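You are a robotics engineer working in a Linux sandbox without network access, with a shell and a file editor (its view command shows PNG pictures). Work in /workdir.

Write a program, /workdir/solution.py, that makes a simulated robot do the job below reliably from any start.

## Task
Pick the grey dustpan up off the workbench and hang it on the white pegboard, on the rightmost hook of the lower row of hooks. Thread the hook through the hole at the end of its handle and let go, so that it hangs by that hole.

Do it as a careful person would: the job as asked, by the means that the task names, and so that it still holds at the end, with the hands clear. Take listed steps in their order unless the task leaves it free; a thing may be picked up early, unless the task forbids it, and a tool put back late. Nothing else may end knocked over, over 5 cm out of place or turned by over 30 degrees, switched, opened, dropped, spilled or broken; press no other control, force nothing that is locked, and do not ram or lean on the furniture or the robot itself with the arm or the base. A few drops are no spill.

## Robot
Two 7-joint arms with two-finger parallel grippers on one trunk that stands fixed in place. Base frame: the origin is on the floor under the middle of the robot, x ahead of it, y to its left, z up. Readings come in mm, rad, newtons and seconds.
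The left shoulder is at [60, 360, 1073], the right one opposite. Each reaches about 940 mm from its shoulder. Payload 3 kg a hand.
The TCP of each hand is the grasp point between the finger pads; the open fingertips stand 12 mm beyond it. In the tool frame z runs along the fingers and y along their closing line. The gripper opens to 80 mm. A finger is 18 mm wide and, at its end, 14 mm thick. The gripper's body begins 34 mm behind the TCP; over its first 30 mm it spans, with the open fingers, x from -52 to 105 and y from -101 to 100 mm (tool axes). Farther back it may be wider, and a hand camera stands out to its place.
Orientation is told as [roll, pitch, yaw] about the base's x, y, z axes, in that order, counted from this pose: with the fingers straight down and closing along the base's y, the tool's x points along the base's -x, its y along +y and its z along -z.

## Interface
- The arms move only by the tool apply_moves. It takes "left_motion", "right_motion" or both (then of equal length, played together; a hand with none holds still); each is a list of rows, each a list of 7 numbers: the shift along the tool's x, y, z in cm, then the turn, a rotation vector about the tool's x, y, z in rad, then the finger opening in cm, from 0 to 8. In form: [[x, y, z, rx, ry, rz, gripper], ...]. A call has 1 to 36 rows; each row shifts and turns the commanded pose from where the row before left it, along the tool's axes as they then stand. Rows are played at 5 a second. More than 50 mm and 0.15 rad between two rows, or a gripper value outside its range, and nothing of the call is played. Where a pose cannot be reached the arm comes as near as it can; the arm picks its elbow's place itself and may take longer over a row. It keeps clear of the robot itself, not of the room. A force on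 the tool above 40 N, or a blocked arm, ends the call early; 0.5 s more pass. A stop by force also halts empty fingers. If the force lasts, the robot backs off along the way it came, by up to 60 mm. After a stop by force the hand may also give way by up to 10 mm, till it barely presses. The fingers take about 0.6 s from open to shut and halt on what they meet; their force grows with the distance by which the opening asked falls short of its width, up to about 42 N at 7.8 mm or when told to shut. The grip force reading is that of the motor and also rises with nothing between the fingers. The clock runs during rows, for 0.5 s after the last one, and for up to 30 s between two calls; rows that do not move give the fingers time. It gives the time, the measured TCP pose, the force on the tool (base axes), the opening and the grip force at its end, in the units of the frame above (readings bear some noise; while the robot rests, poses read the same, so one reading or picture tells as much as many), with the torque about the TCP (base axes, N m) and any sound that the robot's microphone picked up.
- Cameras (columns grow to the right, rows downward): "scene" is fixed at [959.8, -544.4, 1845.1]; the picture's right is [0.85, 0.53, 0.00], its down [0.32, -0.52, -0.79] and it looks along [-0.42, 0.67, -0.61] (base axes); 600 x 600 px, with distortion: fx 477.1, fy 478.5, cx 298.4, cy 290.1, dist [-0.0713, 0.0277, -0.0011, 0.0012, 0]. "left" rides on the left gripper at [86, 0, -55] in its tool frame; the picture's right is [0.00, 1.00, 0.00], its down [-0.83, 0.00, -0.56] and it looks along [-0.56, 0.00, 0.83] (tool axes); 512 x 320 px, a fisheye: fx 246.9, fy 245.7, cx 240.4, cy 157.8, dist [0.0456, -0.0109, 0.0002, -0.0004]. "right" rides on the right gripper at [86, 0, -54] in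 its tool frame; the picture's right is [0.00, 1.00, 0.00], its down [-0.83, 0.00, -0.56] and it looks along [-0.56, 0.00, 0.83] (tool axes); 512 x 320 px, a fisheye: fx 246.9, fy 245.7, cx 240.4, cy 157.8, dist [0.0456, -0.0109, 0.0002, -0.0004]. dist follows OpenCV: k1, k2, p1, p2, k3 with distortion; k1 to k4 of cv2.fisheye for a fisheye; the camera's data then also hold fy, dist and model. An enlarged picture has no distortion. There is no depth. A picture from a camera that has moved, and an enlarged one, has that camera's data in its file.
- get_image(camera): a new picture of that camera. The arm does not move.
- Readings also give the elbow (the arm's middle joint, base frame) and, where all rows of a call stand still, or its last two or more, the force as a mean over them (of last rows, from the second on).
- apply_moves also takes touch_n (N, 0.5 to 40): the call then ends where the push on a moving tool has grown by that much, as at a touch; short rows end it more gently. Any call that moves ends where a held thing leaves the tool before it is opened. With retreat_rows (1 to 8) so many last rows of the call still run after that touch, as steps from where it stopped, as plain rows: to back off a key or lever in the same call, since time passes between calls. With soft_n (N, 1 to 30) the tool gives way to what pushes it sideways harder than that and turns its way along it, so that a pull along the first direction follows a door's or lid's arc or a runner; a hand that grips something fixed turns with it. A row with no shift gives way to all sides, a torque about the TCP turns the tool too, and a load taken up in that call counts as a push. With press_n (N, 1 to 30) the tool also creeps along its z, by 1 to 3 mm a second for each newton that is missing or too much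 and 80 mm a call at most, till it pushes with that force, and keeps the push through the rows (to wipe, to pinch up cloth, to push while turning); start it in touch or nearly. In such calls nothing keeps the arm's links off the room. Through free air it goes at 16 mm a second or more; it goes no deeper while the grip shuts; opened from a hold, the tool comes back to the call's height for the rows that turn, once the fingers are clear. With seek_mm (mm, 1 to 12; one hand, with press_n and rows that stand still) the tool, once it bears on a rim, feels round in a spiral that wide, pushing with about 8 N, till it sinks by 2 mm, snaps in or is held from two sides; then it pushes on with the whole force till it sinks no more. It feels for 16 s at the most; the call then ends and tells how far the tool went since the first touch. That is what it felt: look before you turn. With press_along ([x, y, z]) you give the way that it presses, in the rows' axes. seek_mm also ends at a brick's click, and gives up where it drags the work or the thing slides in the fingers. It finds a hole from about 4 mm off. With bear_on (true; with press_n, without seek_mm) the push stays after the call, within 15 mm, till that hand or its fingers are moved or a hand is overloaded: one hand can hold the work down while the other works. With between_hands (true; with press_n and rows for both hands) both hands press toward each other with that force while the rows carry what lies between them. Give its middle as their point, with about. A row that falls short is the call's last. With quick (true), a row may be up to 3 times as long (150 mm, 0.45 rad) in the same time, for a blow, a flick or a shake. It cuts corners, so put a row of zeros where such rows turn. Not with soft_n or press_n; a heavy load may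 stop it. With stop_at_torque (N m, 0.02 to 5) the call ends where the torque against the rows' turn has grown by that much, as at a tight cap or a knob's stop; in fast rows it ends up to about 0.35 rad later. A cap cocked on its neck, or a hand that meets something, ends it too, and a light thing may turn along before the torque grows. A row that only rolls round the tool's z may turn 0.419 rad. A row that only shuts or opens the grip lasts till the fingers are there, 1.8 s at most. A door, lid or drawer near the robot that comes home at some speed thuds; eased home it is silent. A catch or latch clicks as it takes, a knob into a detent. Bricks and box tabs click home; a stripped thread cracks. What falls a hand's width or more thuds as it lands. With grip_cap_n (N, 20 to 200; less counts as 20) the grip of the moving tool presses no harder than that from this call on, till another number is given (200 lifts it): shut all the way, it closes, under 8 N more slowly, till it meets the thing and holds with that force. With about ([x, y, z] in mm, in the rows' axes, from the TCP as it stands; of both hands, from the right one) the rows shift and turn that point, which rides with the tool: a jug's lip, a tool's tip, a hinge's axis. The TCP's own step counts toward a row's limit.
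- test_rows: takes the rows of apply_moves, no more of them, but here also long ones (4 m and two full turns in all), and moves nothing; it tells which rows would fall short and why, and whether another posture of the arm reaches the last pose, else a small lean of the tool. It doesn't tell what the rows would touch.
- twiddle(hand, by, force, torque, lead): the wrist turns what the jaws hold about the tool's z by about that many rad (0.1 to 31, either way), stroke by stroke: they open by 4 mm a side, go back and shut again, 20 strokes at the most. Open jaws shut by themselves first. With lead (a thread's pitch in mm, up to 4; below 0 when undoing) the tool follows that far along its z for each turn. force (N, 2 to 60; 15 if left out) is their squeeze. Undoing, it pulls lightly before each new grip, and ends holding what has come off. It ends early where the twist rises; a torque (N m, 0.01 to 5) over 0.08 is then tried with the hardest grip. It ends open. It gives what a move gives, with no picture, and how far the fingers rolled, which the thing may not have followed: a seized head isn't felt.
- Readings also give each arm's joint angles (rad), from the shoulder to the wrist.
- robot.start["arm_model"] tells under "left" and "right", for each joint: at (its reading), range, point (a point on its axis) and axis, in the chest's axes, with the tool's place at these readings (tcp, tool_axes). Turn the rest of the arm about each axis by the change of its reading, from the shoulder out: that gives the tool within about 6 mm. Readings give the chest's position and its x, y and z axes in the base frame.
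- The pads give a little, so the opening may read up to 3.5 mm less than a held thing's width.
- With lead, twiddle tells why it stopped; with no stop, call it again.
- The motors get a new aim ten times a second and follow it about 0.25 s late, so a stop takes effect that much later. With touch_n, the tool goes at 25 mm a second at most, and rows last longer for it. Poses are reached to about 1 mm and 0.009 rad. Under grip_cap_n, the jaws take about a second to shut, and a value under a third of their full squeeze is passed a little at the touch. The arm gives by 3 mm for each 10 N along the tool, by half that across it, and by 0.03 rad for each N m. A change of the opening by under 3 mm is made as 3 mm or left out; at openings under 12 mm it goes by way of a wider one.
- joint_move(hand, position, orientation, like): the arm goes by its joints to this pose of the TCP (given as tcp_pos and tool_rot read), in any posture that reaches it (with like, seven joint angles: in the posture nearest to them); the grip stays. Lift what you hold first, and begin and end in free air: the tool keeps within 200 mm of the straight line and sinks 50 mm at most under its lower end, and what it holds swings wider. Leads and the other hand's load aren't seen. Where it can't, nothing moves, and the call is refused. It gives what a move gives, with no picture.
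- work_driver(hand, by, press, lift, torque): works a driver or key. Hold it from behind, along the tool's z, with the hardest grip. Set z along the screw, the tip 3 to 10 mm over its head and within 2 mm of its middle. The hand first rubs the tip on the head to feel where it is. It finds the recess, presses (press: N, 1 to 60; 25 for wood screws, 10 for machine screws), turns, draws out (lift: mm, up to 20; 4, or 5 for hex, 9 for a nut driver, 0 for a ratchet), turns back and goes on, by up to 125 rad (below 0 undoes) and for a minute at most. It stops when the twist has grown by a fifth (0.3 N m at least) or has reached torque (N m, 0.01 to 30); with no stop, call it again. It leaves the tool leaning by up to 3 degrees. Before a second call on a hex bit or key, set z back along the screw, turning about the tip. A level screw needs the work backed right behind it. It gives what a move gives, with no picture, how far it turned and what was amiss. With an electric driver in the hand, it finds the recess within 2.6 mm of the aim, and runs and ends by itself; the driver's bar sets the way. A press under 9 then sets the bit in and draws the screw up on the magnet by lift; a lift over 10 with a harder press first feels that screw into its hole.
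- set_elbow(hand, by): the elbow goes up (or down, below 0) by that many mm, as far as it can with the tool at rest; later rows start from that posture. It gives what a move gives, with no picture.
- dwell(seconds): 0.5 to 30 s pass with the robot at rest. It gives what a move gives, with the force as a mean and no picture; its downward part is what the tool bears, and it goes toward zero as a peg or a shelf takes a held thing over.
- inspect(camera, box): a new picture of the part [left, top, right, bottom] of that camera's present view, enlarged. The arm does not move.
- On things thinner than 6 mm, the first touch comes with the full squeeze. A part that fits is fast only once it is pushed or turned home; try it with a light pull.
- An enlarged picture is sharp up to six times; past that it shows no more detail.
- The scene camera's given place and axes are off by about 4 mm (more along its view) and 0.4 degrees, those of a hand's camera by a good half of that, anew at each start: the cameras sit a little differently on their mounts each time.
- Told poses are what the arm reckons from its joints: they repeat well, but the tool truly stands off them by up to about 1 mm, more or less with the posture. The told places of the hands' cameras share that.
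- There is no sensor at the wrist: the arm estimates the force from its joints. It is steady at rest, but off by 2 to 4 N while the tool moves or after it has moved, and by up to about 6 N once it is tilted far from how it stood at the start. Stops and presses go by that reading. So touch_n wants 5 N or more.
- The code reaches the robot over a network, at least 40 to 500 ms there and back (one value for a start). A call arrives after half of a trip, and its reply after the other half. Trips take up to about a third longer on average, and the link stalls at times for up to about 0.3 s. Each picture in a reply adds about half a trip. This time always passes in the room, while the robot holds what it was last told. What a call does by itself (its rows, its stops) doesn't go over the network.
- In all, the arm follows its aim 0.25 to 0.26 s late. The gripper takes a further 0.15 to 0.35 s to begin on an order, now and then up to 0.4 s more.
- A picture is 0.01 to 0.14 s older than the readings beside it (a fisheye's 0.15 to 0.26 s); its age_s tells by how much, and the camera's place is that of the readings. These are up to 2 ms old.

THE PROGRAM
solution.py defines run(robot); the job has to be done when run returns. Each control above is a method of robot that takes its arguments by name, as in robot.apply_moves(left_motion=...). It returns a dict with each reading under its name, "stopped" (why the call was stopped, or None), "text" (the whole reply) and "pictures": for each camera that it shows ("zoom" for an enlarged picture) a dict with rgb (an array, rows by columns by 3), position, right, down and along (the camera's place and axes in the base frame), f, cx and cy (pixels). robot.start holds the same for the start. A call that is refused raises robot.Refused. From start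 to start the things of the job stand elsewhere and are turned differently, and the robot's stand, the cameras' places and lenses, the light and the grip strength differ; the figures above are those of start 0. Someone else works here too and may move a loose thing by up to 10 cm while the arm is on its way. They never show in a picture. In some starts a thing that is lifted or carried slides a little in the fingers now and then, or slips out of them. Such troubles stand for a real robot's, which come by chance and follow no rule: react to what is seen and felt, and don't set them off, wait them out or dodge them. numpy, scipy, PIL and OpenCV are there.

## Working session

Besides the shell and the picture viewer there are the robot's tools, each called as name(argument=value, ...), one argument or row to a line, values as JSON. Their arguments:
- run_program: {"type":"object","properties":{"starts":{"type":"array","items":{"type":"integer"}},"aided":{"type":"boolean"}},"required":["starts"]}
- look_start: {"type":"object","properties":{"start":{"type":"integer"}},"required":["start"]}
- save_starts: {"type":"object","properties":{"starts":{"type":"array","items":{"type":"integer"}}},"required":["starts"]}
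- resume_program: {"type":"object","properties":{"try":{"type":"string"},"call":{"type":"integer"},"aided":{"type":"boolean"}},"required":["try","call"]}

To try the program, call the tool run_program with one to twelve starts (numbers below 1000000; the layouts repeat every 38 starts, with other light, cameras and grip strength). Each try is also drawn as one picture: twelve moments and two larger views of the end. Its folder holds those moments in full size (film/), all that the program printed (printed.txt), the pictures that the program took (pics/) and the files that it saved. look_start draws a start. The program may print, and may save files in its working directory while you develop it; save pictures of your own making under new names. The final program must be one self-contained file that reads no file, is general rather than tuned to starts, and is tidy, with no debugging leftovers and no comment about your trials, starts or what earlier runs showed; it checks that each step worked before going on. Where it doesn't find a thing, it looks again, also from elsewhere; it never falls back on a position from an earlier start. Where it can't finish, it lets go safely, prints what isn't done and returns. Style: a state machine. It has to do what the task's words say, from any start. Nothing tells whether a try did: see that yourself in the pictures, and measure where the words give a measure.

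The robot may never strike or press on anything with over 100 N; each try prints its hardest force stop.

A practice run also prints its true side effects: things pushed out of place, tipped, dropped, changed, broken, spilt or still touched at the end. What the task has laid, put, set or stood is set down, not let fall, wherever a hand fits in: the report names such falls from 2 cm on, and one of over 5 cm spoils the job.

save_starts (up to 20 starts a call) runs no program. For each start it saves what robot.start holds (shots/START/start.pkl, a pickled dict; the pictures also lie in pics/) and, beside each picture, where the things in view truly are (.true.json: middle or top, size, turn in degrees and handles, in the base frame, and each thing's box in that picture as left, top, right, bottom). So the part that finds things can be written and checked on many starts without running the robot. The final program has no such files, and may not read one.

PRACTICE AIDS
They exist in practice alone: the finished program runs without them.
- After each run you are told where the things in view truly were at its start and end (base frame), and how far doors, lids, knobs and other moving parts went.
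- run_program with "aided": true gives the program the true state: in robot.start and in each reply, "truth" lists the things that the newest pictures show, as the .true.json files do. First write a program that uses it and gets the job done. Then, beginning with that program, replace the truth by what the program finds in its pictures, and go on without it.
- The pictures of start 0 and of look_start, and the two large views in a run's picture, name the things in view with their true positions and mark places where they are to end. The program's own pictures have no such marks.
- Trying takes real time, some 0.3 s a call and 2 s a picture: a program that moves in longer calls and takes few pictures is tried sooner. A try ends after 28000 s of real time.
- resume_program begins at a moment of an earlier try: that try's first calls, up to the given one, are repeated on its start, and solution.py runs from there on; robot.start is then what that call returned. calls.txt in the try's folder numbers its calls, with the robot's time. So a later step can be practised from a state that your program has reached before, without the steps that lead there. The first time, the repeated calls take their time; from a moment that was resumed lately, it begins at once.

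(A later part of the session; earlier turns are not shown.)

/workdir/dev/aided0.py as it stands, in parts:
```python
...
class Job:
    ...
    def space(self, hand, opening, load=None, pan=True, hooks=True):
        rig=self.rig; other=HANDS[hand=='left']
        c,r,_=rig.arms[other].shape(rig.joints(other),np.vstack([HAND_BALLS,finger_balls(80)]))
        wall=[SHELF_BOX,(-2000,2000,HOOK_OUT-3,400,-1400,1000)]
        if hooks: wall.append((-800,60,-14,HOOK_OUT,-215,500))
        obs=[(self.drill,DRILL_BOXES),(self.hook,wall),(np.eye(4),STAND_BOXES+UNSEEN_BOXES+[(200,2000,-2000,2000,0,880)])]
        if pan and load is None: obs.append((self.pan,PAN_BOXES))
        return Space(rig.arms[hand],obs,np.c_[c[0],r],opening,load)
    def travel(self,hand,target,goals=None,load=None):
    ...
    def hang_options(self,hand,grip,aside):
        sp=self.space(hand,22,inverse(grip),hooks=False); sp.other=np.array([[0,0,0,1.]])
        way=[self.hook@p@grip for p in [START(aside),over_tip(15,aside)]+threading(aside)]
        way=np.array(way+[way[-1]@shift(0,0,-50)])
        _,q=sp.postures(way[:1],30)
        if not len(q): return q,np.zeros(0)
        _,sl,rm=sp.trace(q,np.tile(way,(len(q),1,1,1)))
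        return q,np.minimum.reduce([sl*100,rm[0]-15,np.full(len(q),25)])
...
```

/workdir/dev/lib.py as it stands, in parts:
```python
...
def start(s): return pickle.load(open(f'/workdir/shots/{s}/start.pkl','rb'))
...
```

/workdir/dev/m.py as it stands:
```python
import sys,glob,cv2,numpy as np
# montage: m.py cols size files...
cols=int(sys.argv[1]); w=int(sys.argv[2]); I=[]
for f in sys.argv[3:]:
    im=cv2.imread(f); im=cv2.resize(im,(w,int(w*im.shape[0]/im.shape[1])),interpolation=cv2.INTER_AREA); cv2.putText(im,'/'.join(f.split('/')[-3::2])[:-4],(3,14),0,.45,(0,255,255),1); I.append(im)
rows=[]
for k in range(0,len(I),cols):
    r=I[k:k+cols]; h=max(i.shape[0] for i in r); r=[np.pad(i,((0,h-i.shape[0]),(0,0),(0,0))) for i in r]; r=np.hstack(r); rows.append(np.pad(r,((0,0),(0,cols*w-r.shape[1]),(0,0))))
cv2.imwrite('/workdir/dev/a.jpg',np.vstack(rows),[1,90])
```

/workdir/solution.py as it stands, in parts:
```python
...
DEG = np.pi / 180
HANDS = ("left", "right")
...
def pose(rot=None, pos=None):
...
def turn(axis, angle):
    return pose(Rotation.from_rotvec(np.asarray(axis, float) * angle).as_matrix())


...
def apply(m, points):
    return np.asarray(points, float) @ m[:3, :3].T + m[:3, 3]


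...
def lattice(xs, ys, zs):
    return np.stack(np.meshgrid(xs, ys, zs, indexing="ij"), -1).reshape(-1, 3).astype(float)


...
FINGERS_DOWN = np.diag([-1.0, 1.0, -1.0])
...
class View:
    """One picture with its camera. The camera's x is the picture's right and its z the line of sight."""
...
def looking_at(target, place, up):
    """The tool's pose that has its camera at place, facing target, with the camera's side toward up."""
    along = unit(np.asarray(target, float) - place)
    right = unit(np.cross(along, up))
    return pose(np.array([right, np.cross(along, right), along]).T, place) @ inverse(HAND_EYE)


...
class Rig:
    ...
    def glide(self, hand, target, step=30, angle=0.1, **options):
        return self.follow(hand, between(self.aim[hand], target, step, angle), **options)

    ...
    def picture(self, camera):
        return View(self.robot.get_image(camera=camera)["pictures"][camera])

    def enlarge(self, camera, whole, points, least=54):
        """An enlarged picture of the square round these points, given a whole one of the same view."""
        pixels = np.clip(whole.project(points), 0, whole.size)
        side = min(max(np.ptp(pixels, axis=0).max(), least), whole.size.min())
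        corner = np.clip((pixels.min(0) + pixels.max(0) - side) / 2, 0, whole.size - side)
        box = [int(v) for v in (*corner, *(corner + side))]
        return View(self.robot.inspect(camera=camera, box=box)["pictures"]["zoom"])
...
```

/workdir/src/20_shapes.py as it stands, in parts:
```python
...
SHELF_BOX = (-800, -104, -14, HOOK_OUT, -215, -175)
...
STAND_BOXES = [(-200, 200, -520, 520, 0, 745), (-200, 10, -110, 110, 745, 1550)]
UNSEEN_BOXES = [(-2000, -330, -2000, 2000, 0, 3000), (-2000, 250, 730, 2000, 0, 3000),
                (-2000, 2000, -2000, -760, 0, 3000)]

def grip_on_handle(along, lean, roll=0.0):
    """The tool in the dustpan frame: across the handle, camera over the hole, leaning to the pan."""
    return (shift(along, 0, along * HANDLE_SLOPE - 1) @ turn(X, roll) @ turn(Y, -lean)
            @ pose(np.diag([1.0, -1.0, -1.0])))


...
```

View /workdir/dev/a.jpg

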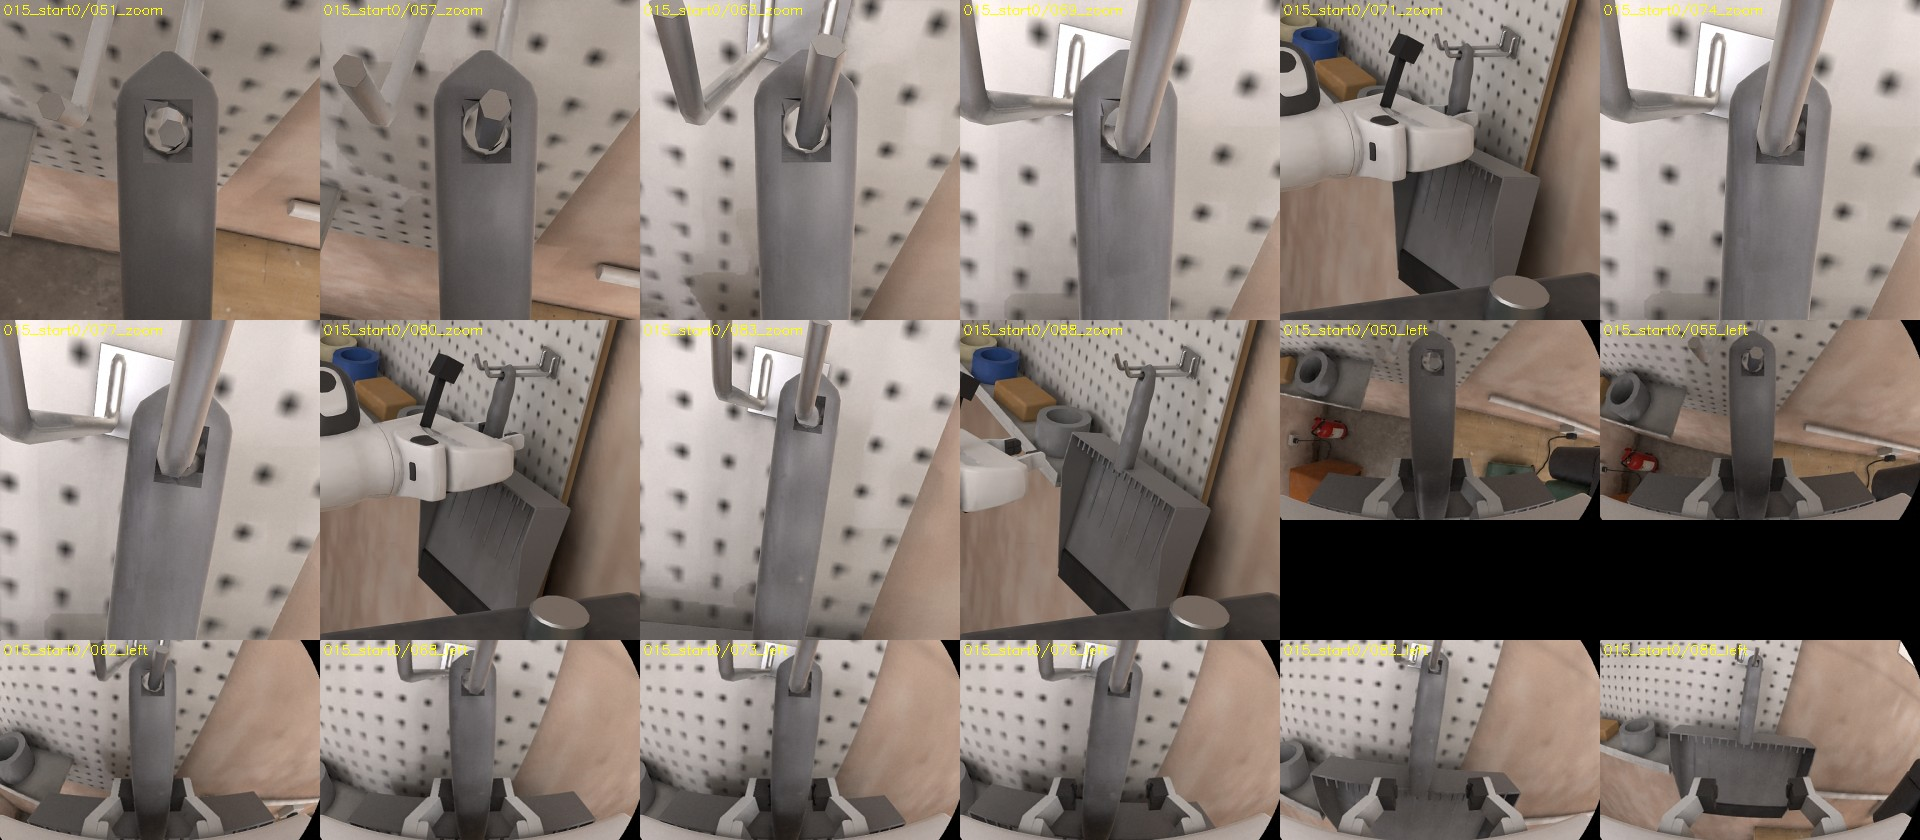

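View /workdir/runs/015_start0/film.png

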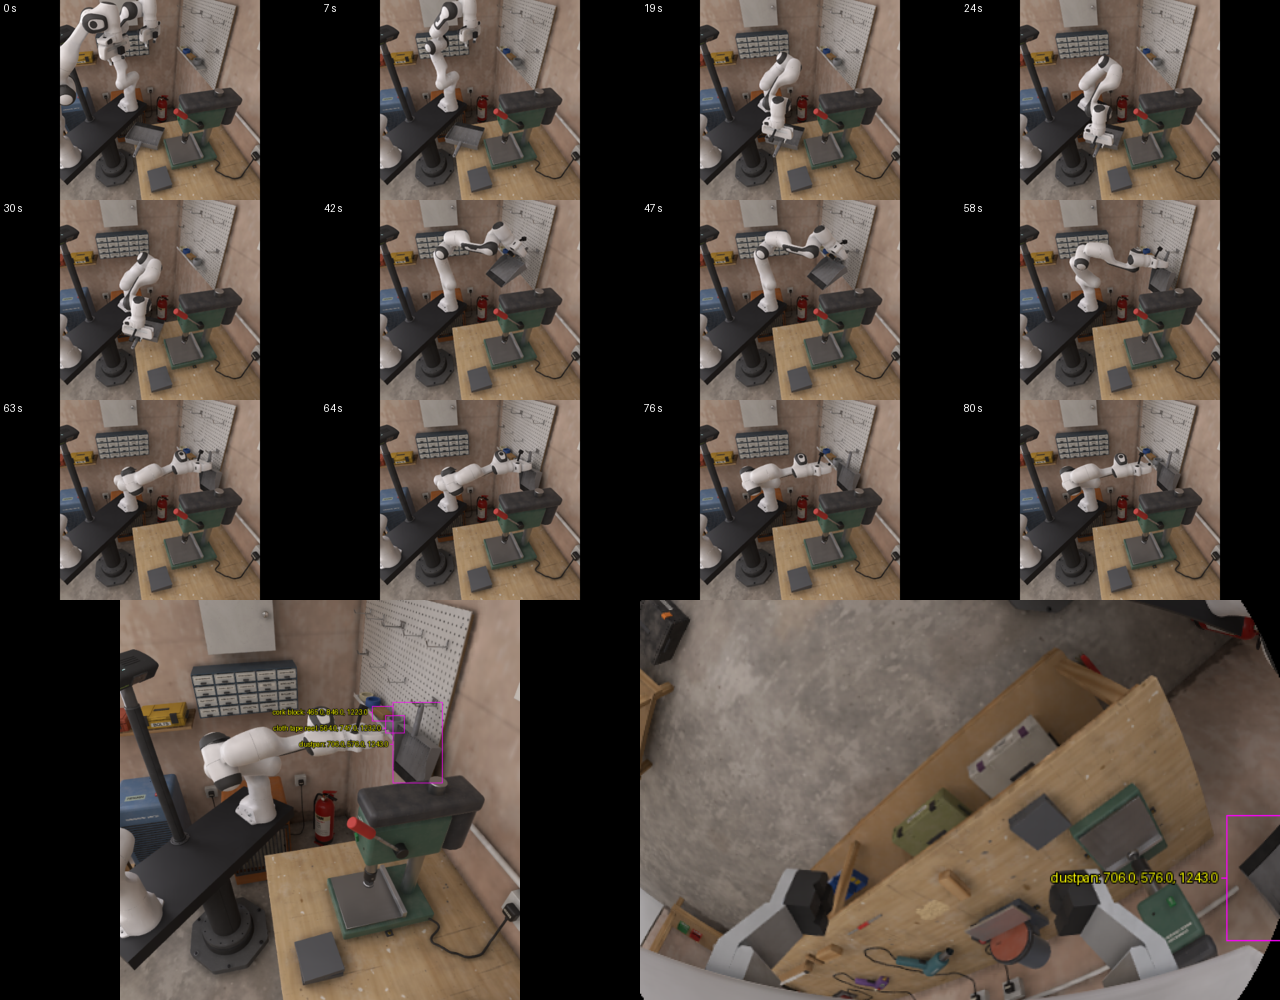

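```bash
cd /workdir && python - <<'E'
s=open('src/20_shapes.py').read()
s=s.replace("""UNSEEN_BOXES = [(-2000, -330, -2000, 2000, 0, 3000), (-2000, 250, 730, 2000, 0, 3000),
                (-2000, 2000, -2000, -760, 0, 3000)]""","""UNSEEN_BOXES = [(-2000, -330, -2000, 2000, 0, 3000), (-2000, 2000, -2000, -760, 0, 3000)]""")
open('src/20_shapes.py','w').write(s)
s=open('dev/aided0.py').read()
s=s.replace("wall=[SHELF_BOX,","wall=[SHELF_BOX,(-3000,-800,-2000,400,-1400,1000),")
open('dev/aided0.py','w').write(s)
E
cat > dev/x.py <<'E'
def tiles(rig,hand):
    w=rig.picture(hand)
    return [View(rig.robot.inspect(camera=hand,box=[x,10,x+220,230])['pictures']['zoom']) for x in (0,135,270)]
def run(robot):
    np.set_printoptions(precision=2,suppress=True,linewidth=170)
    j=Job(robot); rig=j.rig; aside=12*DEG
    rig.glide('left',pose(pos=rig.aim['left'][:3,3])@turn(Z,15*DEG)@turn(Y,-52*DEG)@pose(FINGERS_DOWN),40,.14)
    tiles(rig,'left')
    sc={h:max([-99,*j.hang_options(h,grip_on_handle(-70,5*DEG),aside)[1],*j.hang_options(h,grip_on_handle(-70,25*DEG),aside)[1]]) for h in HANDS}
    hand=max(sc,key=sc.get); other=HANDS[hand=='left']; print(sc)
    j.travel(other,pose(FINGERS_DOWN,(330,400 if other=='left' else -440,1450)))
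    H=lambda *p: apply(j.hook,p)
    j.travel(hand,looking_at(H(-130,83,-30),H(-130,-300,-110),-Z)); tiles(rig,hand)
    for az,el,up in ((-35,-20,-1),(35,-20,-1),(-35,-15,1),(35,-15,1),(-40,20,1),(35,25,1),(-15,55,1)):
        c=H(-11,30,3); d=j.hook[:3,:3]@turn(Z,az*DEG)[:3,:3]@turn(X,-el*DEG)[:3,:3]@-Y
        try: j.travel(hand,looking_at(c,c+175*d,up*Z))
        except Setback as e: print(az,el,e); continue
        w=rig.picture(hand); rig.enlarge(hand,w,apply(j.hook,lattice([-45,25],[-25,83],[-20,32])))
    print('t',rig.reading['time_s'])
E
cat src/*.py dev/aided0.py dev/x.py > solution.py
```

```text
(no output)
```

run_program(
  starts=[1,2,17],
  aided=true,
)

```text
start 1: the program ran to its end; ended at 69 s after 58 calls; force stops 1, the hardest at 40 N; side effects: none; picture: runs/016_start1/film.png
truly, at the start (base frame, mm): dustpan middle [470.0, -2.0, 912.0], turned -99.0 degrees; bottom right pegboard hook top [663.0, 566.0, 1403.0], turned -45.0 degrees; borer feed lever middle [775.0, -50.0, 1298.0], turned to -0.0 degrees (shut 0.0, open 80.0); borer switch middle [692.0, 16.0, 1200.0], turned to -12.0 degrees (shut -12.0, open 12.0)
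truly, at the end (base frame, mm): dustpan middle [470.0, -2.0, 912.0], turned -99.0 degrees; bottom right pegboard hook top [663.0, 566.0, 1403.0], turned -45.0 degrees; cloth tape reel middle [528.0, 712.0, 1232.0], turned -45.0 degrees; cork block middle [429.0, 811.0, 1223.0], turned -38.0 degrees
truly, parts that move: borer feed lever turns from 0 (shut) to 80 (open) degrees: -0 at the start, -0 to -0 on the way, -0 at the end; borer switch turns from -12 (shut) to 12 (open) degrees: -12 at the start, -12 to -12 on the way, -12 at the end; borer spindle slides from 0 (shut) to 55 (open) mm: -0 at the start, -0 to -0 on the way, -0 at the end
{'left': np.float64(25.0), 'right': -99}
route 2 [-0.05 -0.45 -0.09 -0.02 -0.08  0.46 -0.17] 0.0
route 2 [-0.02  0.29 -0.15  0.39 -0.91 -0.62  0.87] 0.0
route 2 [ 0.64  0.4  -0.77 -0.43  0.01 -0.62 -0.55] 0.0
route 5 [ 0.18  0.65  0.21 -0.61 -0.38  1.37  1.07] 0.5
route 5 [ 0.7   0.98 -1.41  0.81 -1.43 -0.16 -0.64] 0.5
swing stopped: None [ 0.63 -0.05 -0.36  1.88 -1.83  1.41  1.28] [ 0.87 -0.06 -0.59  1.88 -1.84  1.43  1.27]
route 5 [ 0.65  1.04 -1.5   0.5  -0.91 -0.05 -0.34] 0.4
swing stopped: None [ 1.56  0.75 -2.2   2.89 -2.78  1.59  0.67] [ 1.29  1.15 -1.88  2.85 -2.54  1.38  1.01]
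route 2 [-0.28  0.24  0.33 -0.51  0.04 -0.22  0.26] 0.0
swing stopped: stopped (left hand): the force on the tool passed its limit at 40 N (the readings are from after the stop); the commanded pose is now the measured one [ 1.46  0.53 -1.84  2.5  -2.28  1.48  0.38] [ 1.28  0.99 -1.86  2.38 -2.74  1.37  0.93]
-35 -15 travel
route 5 [-0.21  0.15  0.37 -0.51  0.41 -0.02 -1.18] 0.4
route 5 [-0.14 -1.93  0.42  0.13 -0.81 -1.14 -0.76] 0.4
route 5 [-0.05  1.2   0.17 -0.31  0.96  1.29  0.14] 0.4
route 5 [-0.03 -0.83  0.17  0.16  0.18 -0.55 -0.76] 0.5
t 68.4

start 2: the program ran to its end; ended at 106 s after 77 calls; force stops 0; side effects: none; picture: runs/016_start2/film.png
truly, at the start (base frame, mm): dustpan middle [429.0, -149.0, 912.0], turned -144.0 degrees; bottom right pegboard hook top [627.0, 390.0, 1403.0], turned -45.0 degrees; cloth tape reel middle [493.0, 535.0, 1232.0], turned -45.0 degrees; cork block middle [394.0, 634.0, 1223.0], turned -38.0 degrees; borer switch middle [656.0, -161.0, 1200.0], turned to -12.0 degrees (shut -12.0, open 12.0); masking tape reel middle [302.0, 726.0, 1226.0], turned -45.0 degrees
truly, at the end (base frame, mm): dustpan middle [429.0, -149.0, 912.0], turned -144.0 degrees; bottom right pegboard hook top [627.0, 390.0, 1403.0], turned -45.0 degrees; cloth tape reel middle [493.0, 535.0, 1232.0], turned -45.0 degrees; cork block middle [394.0, 634.0, 1223.0], turned -38.0 degrees
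truly, parts that move: borer switch turns from -12 (shut) to 12 (open) degrees: -12 at the start, -12 to -12 on the way, -12 at the end; borer feed lever turns from 0 (shut) to 80 (open) degrees: -0 at the start, -0 to -0 on the way, -0 at the end; borer spindle slides from 0 (shut) to 55 (open) mm: -0 at the start, -0 to -0 on the way, -0 at the end
{'left': np.float64(25.0), 'right': -99}
route 2 [-0.11 -0.72 -0.5   0.65 -0.33 -0.01 -0.72] 0.0
route 2 [-0.04 -0.03  0.34  0.33 -0.48 -0.11  0.88] 0.0
route 2 [ 0.11  0.45 -0.56 -0.17 -0.23 -0.89 -0.37] 0.0
route 5 [ 0.3   0.77  0.29 -0.91 -0.48  1.73  0.83] 0.5
route None [-1.54 -1.    0.91  1.11 -1.33 -0.67 -1.17] 1.2
route 5 [ 1.49  0.99 -2.15  1.09 -1.27 -0.76 -1.02] 1.6
swing stopped: None [ 0.99 -0.02 -0.43  2.08 -1.5   1.46  0.96] [ 1.3  -0.02 -0.73  2.08 -1.5   1.47  0.96]
route None [ 0.88  1.1  -1.6   0.47 -1.1  -0.32 -0.34] 1.2
route None [-2.14 -0.89  1.47  0.49 -1.17 -0.23 -0.49] 2.3
route 5 [-2.87  1.13  2.43  0.51  4.24 -0.14 -1.91] 2.7
swing stopped: None [ 1.13 -0.89 -1.04  2.6   2.85  1.41 -0.77] [-1.87  1.11  2.    2.59  2.74  1.32 -0.96]
route 2 [-0. -0.  0. -0.  0. -0.  0.] 0.0
route 5 [ 1.05  0.01 -0.6  -0.47  0.01  1.01 -1.23] 0.4
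route 5 [-1.15 -0.12  0.84  0.3  -5.29 -1.74  0.72] 0.4
swing stopped: None [ 0.81 -0.92 -0.66  2.39 -2.61  0.53 -1.1 ] [ 1.03 -1.09 -0.77  2.43 -2.56  0.65 -1.36]
route 2 [ 0. -0. -0. -0. -0. -0.  0.] 0.0
route 5 [ 0.11  0.99  0.24 -0.68  0.97  1.39 -0.31] 0.4
route 5 [ 0.15 -0.79 -0.07  0.33  0.17 -0.66 -0.48] 0.4
t 105.3

start 17: the program ran to its end; ended at 98 s after 69 calls; force stops 0; side effects: none; picture: runs/016_start17/film.png
truly, at the start (base frame, mm): dustpan middle [339.0, -386.0, 912.0], turned 113.0 degrees; bottom right pegboard hook top [869.0, -118.0, 1403.0], turned -90.0 degrees; borer switch middle [500.0, -528.0, 1200.0], turned to -12.0 degrees (shut -12.0, open 12.0); borer feed lever middle [513.0, -633.0, 1298.0], turned to -0.0 degrees (shut 0.0, open 80.0)
truly, at the end (base frame, mm): dustpan middle [339.0, -386.0, 912.0], turned 113.0 degrees; bottom right pegboard hook top [869.0, -118.0, 1403.0], turned -90.0 degrees; cloth tape reel middle [877.0, 80.0, 1232.0], turned -90.0 degrees; first aid cabinet door middle [251.0, 706.0, 1650.0], turned to 0.0 degrees (shut 0.0, open 105.0); cork block middle [877.0, 220.0, 1223.0], turned -83.0 degrees; forty millimetre screws drawer middle [365.0, 765.0, 1286.0], slid to 0.0 (shut 0.0, open 125.0); thirty millimetre screws drawer middle [250.0, 765.0, 1286.0], slid to 0.0 (shut 0.0, open 125.0); fifty millimetre screws drawer middle [480.0, 765.0, 1286.0], slid to 0.0 (shut 0.0, open 125.0); nuts drawer middle [365.0, 765.0, 1224.0], slid to 0.0 (shut 0.0, open 125.0); joining bolts drawer middle [250.0, 765.0, 1224.0], slid to -0.0 (shut 0.0, open 125.0); twenty-five millimetre screws drawer middle [135.0, 765.0, 1286.0], slid to -0.0 (shut 0.0, open 125.0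)
truly, parts that move: borer switch turns from -12 (shut) to 12 (open) degrees: -12 at the start, -12 to -12 on the way, -12 at the end; borer feed lever turns from 0 (shut) to 80 (open) degrees: -0 at the start, -0 to -0 on the way, -0 at the end; first aid cabinet door turns from 0 (shut) to 105 (open) degrees: 0 at the start, 0 to 0 on the way, 0 at the end; forty millimetre screws drawer slides from 0 (shut) to 125 (open) mm: 0 at the start, 0 to 0 on the way, 0 at the end; thirty millimetre screws drawer slides from 0 (shut) to 125 (open) mm: 0 at the start, 0 to 0 on the way, 0 at the end; fifty millimetre screws drawer slides from 0 (shut) to 125 (open) mm: 0 at the start, 0 to 0 on the way, 0 at the end; nuts drawer slides from 0 (shut) to 125 (open) mm: 0 at the start, 0 to 0 on the way, 0 at the end; joining bolts drawer slides from 0 (shut) to 125 (open) mm: -0 at the start, -0 to -0 on the way, -0 at the end
{'left': -99, 'right': np.float64(11.12374120623345)}
route 2 [ 0.16 -0.17 -0.77 -0.2   0.37  0.66 -0.86] 0.0
route 2 [ 0.38  0.42  0.21  0.37 -1.15 -1.54  1.28] 0.0
route 5 [ 0.23  0.87 -0.21 -1.37 -0.15  0.68 -0.17] 0.5
swing stopped: None [ 0.51  0.11  0.4   0.62 -1.42  0.91  1.06] [ 0.7   0.11  0.15  0.63 -1.36  0.89  1.06]
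route 2 [-0.01  0.72 -0.07 -0.2  -0.07  0.45  0.1 ] 0.0
route None [-1.36 -0.01  1.34  0.97  0.55 -1.02 -1.15] 1.3
route None [-1.36 -0.06  1.3   0.98  0.67 -1.05 -1.21] 2.4
route None [-1.34 -0.18  1.2   1.01  0.99 -1.11 -1.4 ] 3.5
35 -20 no route
route 5 [ 0.4   0.01 -0.92  0.71 -0.7  -0.01 -2.05] 0.4
swing stopped: None [ 0.65  0.03 -0.04  0.72 -1.81  1.44  0.61] [ 0.94  0.03 -0.35  0.72 -1.79  1.43  0.61]
route 2 [-0.    0.68 -0.19  0.47 -0.57  0.05 -1.58] 0.0
route 5 [ 0.5   0.61 -1.39  0.35 -0.1  -0.35  2.14] 0.4
swing stopped: None [ 0.54 -0.01 -0.57  1.24 -2.75  1.55 -0.34] [ 0.87 -0.02 -0.89  1.24 -2.76  1.55 -0.35]
route 5 [ 0.63  1.33 -1.09  0.3   0.29 -0.41  1.52] 0.4
route 5 [-0.27 -0.41  0.89 -0.64  1.19 -0.1  -2.54] 0.4
route 5 [-1.5   0.17  1.93  0.09 -1.18 -1.37  0.15] 0.4
route 5 [ 0.44 -0.21 -0.11 -0.07  0.95  1.43 -0.75] 0.5
t 97.7
```

```bash
cd /workdir && ls runs/016_start1 runs/016_start1/film && cat runs/016_start1/calls.txt | cut -c1-200 | sed -n 14,42p; python - <<'E'
import pickle
print(pickle.load(open('shots/1/start.pkl','rb'))['arm_model']['left']['range'])
E
```

```text
runs/016_start1:
calls.txt
film
film.png
pics
printed.txt
solution.py

runs/016_start1/film:
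00_0s.png
01_0s.png
02_6s.png
03_18s.png
04_24s.png
05_30s.png
06_36s.png
07_41s.png
08_46s.png
09_59s.png
10_65s.png
11_69s.png
14 9.8 s joint_move
15 11.2 s joint_move
16 11.3 s get_image
17 11.5 s inspect
18 14.5 s joint_move
19 15.9 s joint_move
20 17.9 s joint_move
21 20.0 s joint_move
22 21.4 s joint_move
23 21.5 s get_image
24 21.7 s inspect
25 23.9 s joint_move
26 26.4 s joint_move
27 27.7 s joint_move
28 29.9 s joint_move
29 31.5 s joint_move
30 33.2 s joint_move
31 35.8 s joint_move
32 38.2 s joint_move
33 39.4 s joint_move
34 41.0 s joint_move
35 42.5 s joint_move
36 42.7 s get_image
37 42.9 s inspect
38 44.9 s joint_move
39 46.4 s joint_move
40 47.9 s joint_move
41 49.5 s joint_move
42 51.0 s joint_move
[[-2.86234, 2.86234], [-1.72788, 1.72788], [-2.86234, 2.86234], [0.10472, 3.03687], [-2.86234, 2.86234], [-0.57596, 3.12414], [-3.64774, 2.07694]]
```

View /workdir/runs/016_start1/film.png

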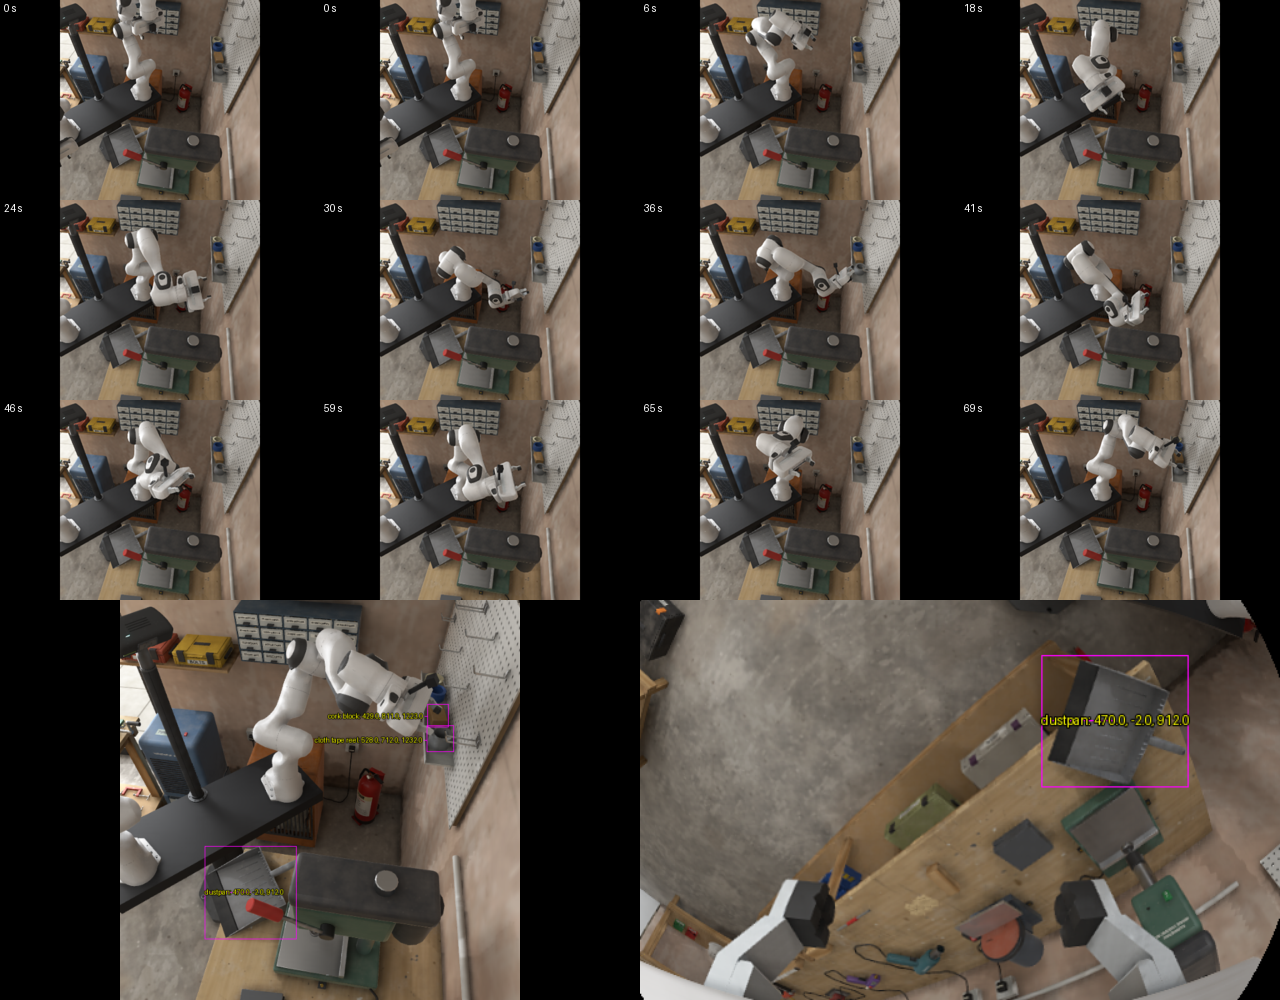

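```bash
cd /workdir && python dev/m.py 7 275 $(ls runs/016_start1/pics/*_zoom.png) runs/016_start1/pics/000_left.png runs/016_start1/pics/000_right.png $(ls runs/016_start2/pics/*_zoom.png) runs/016_start2/pics/000_left.png $(ls runs/016_start17/pics/*_zoom.png)
```

```text
(no output)
```

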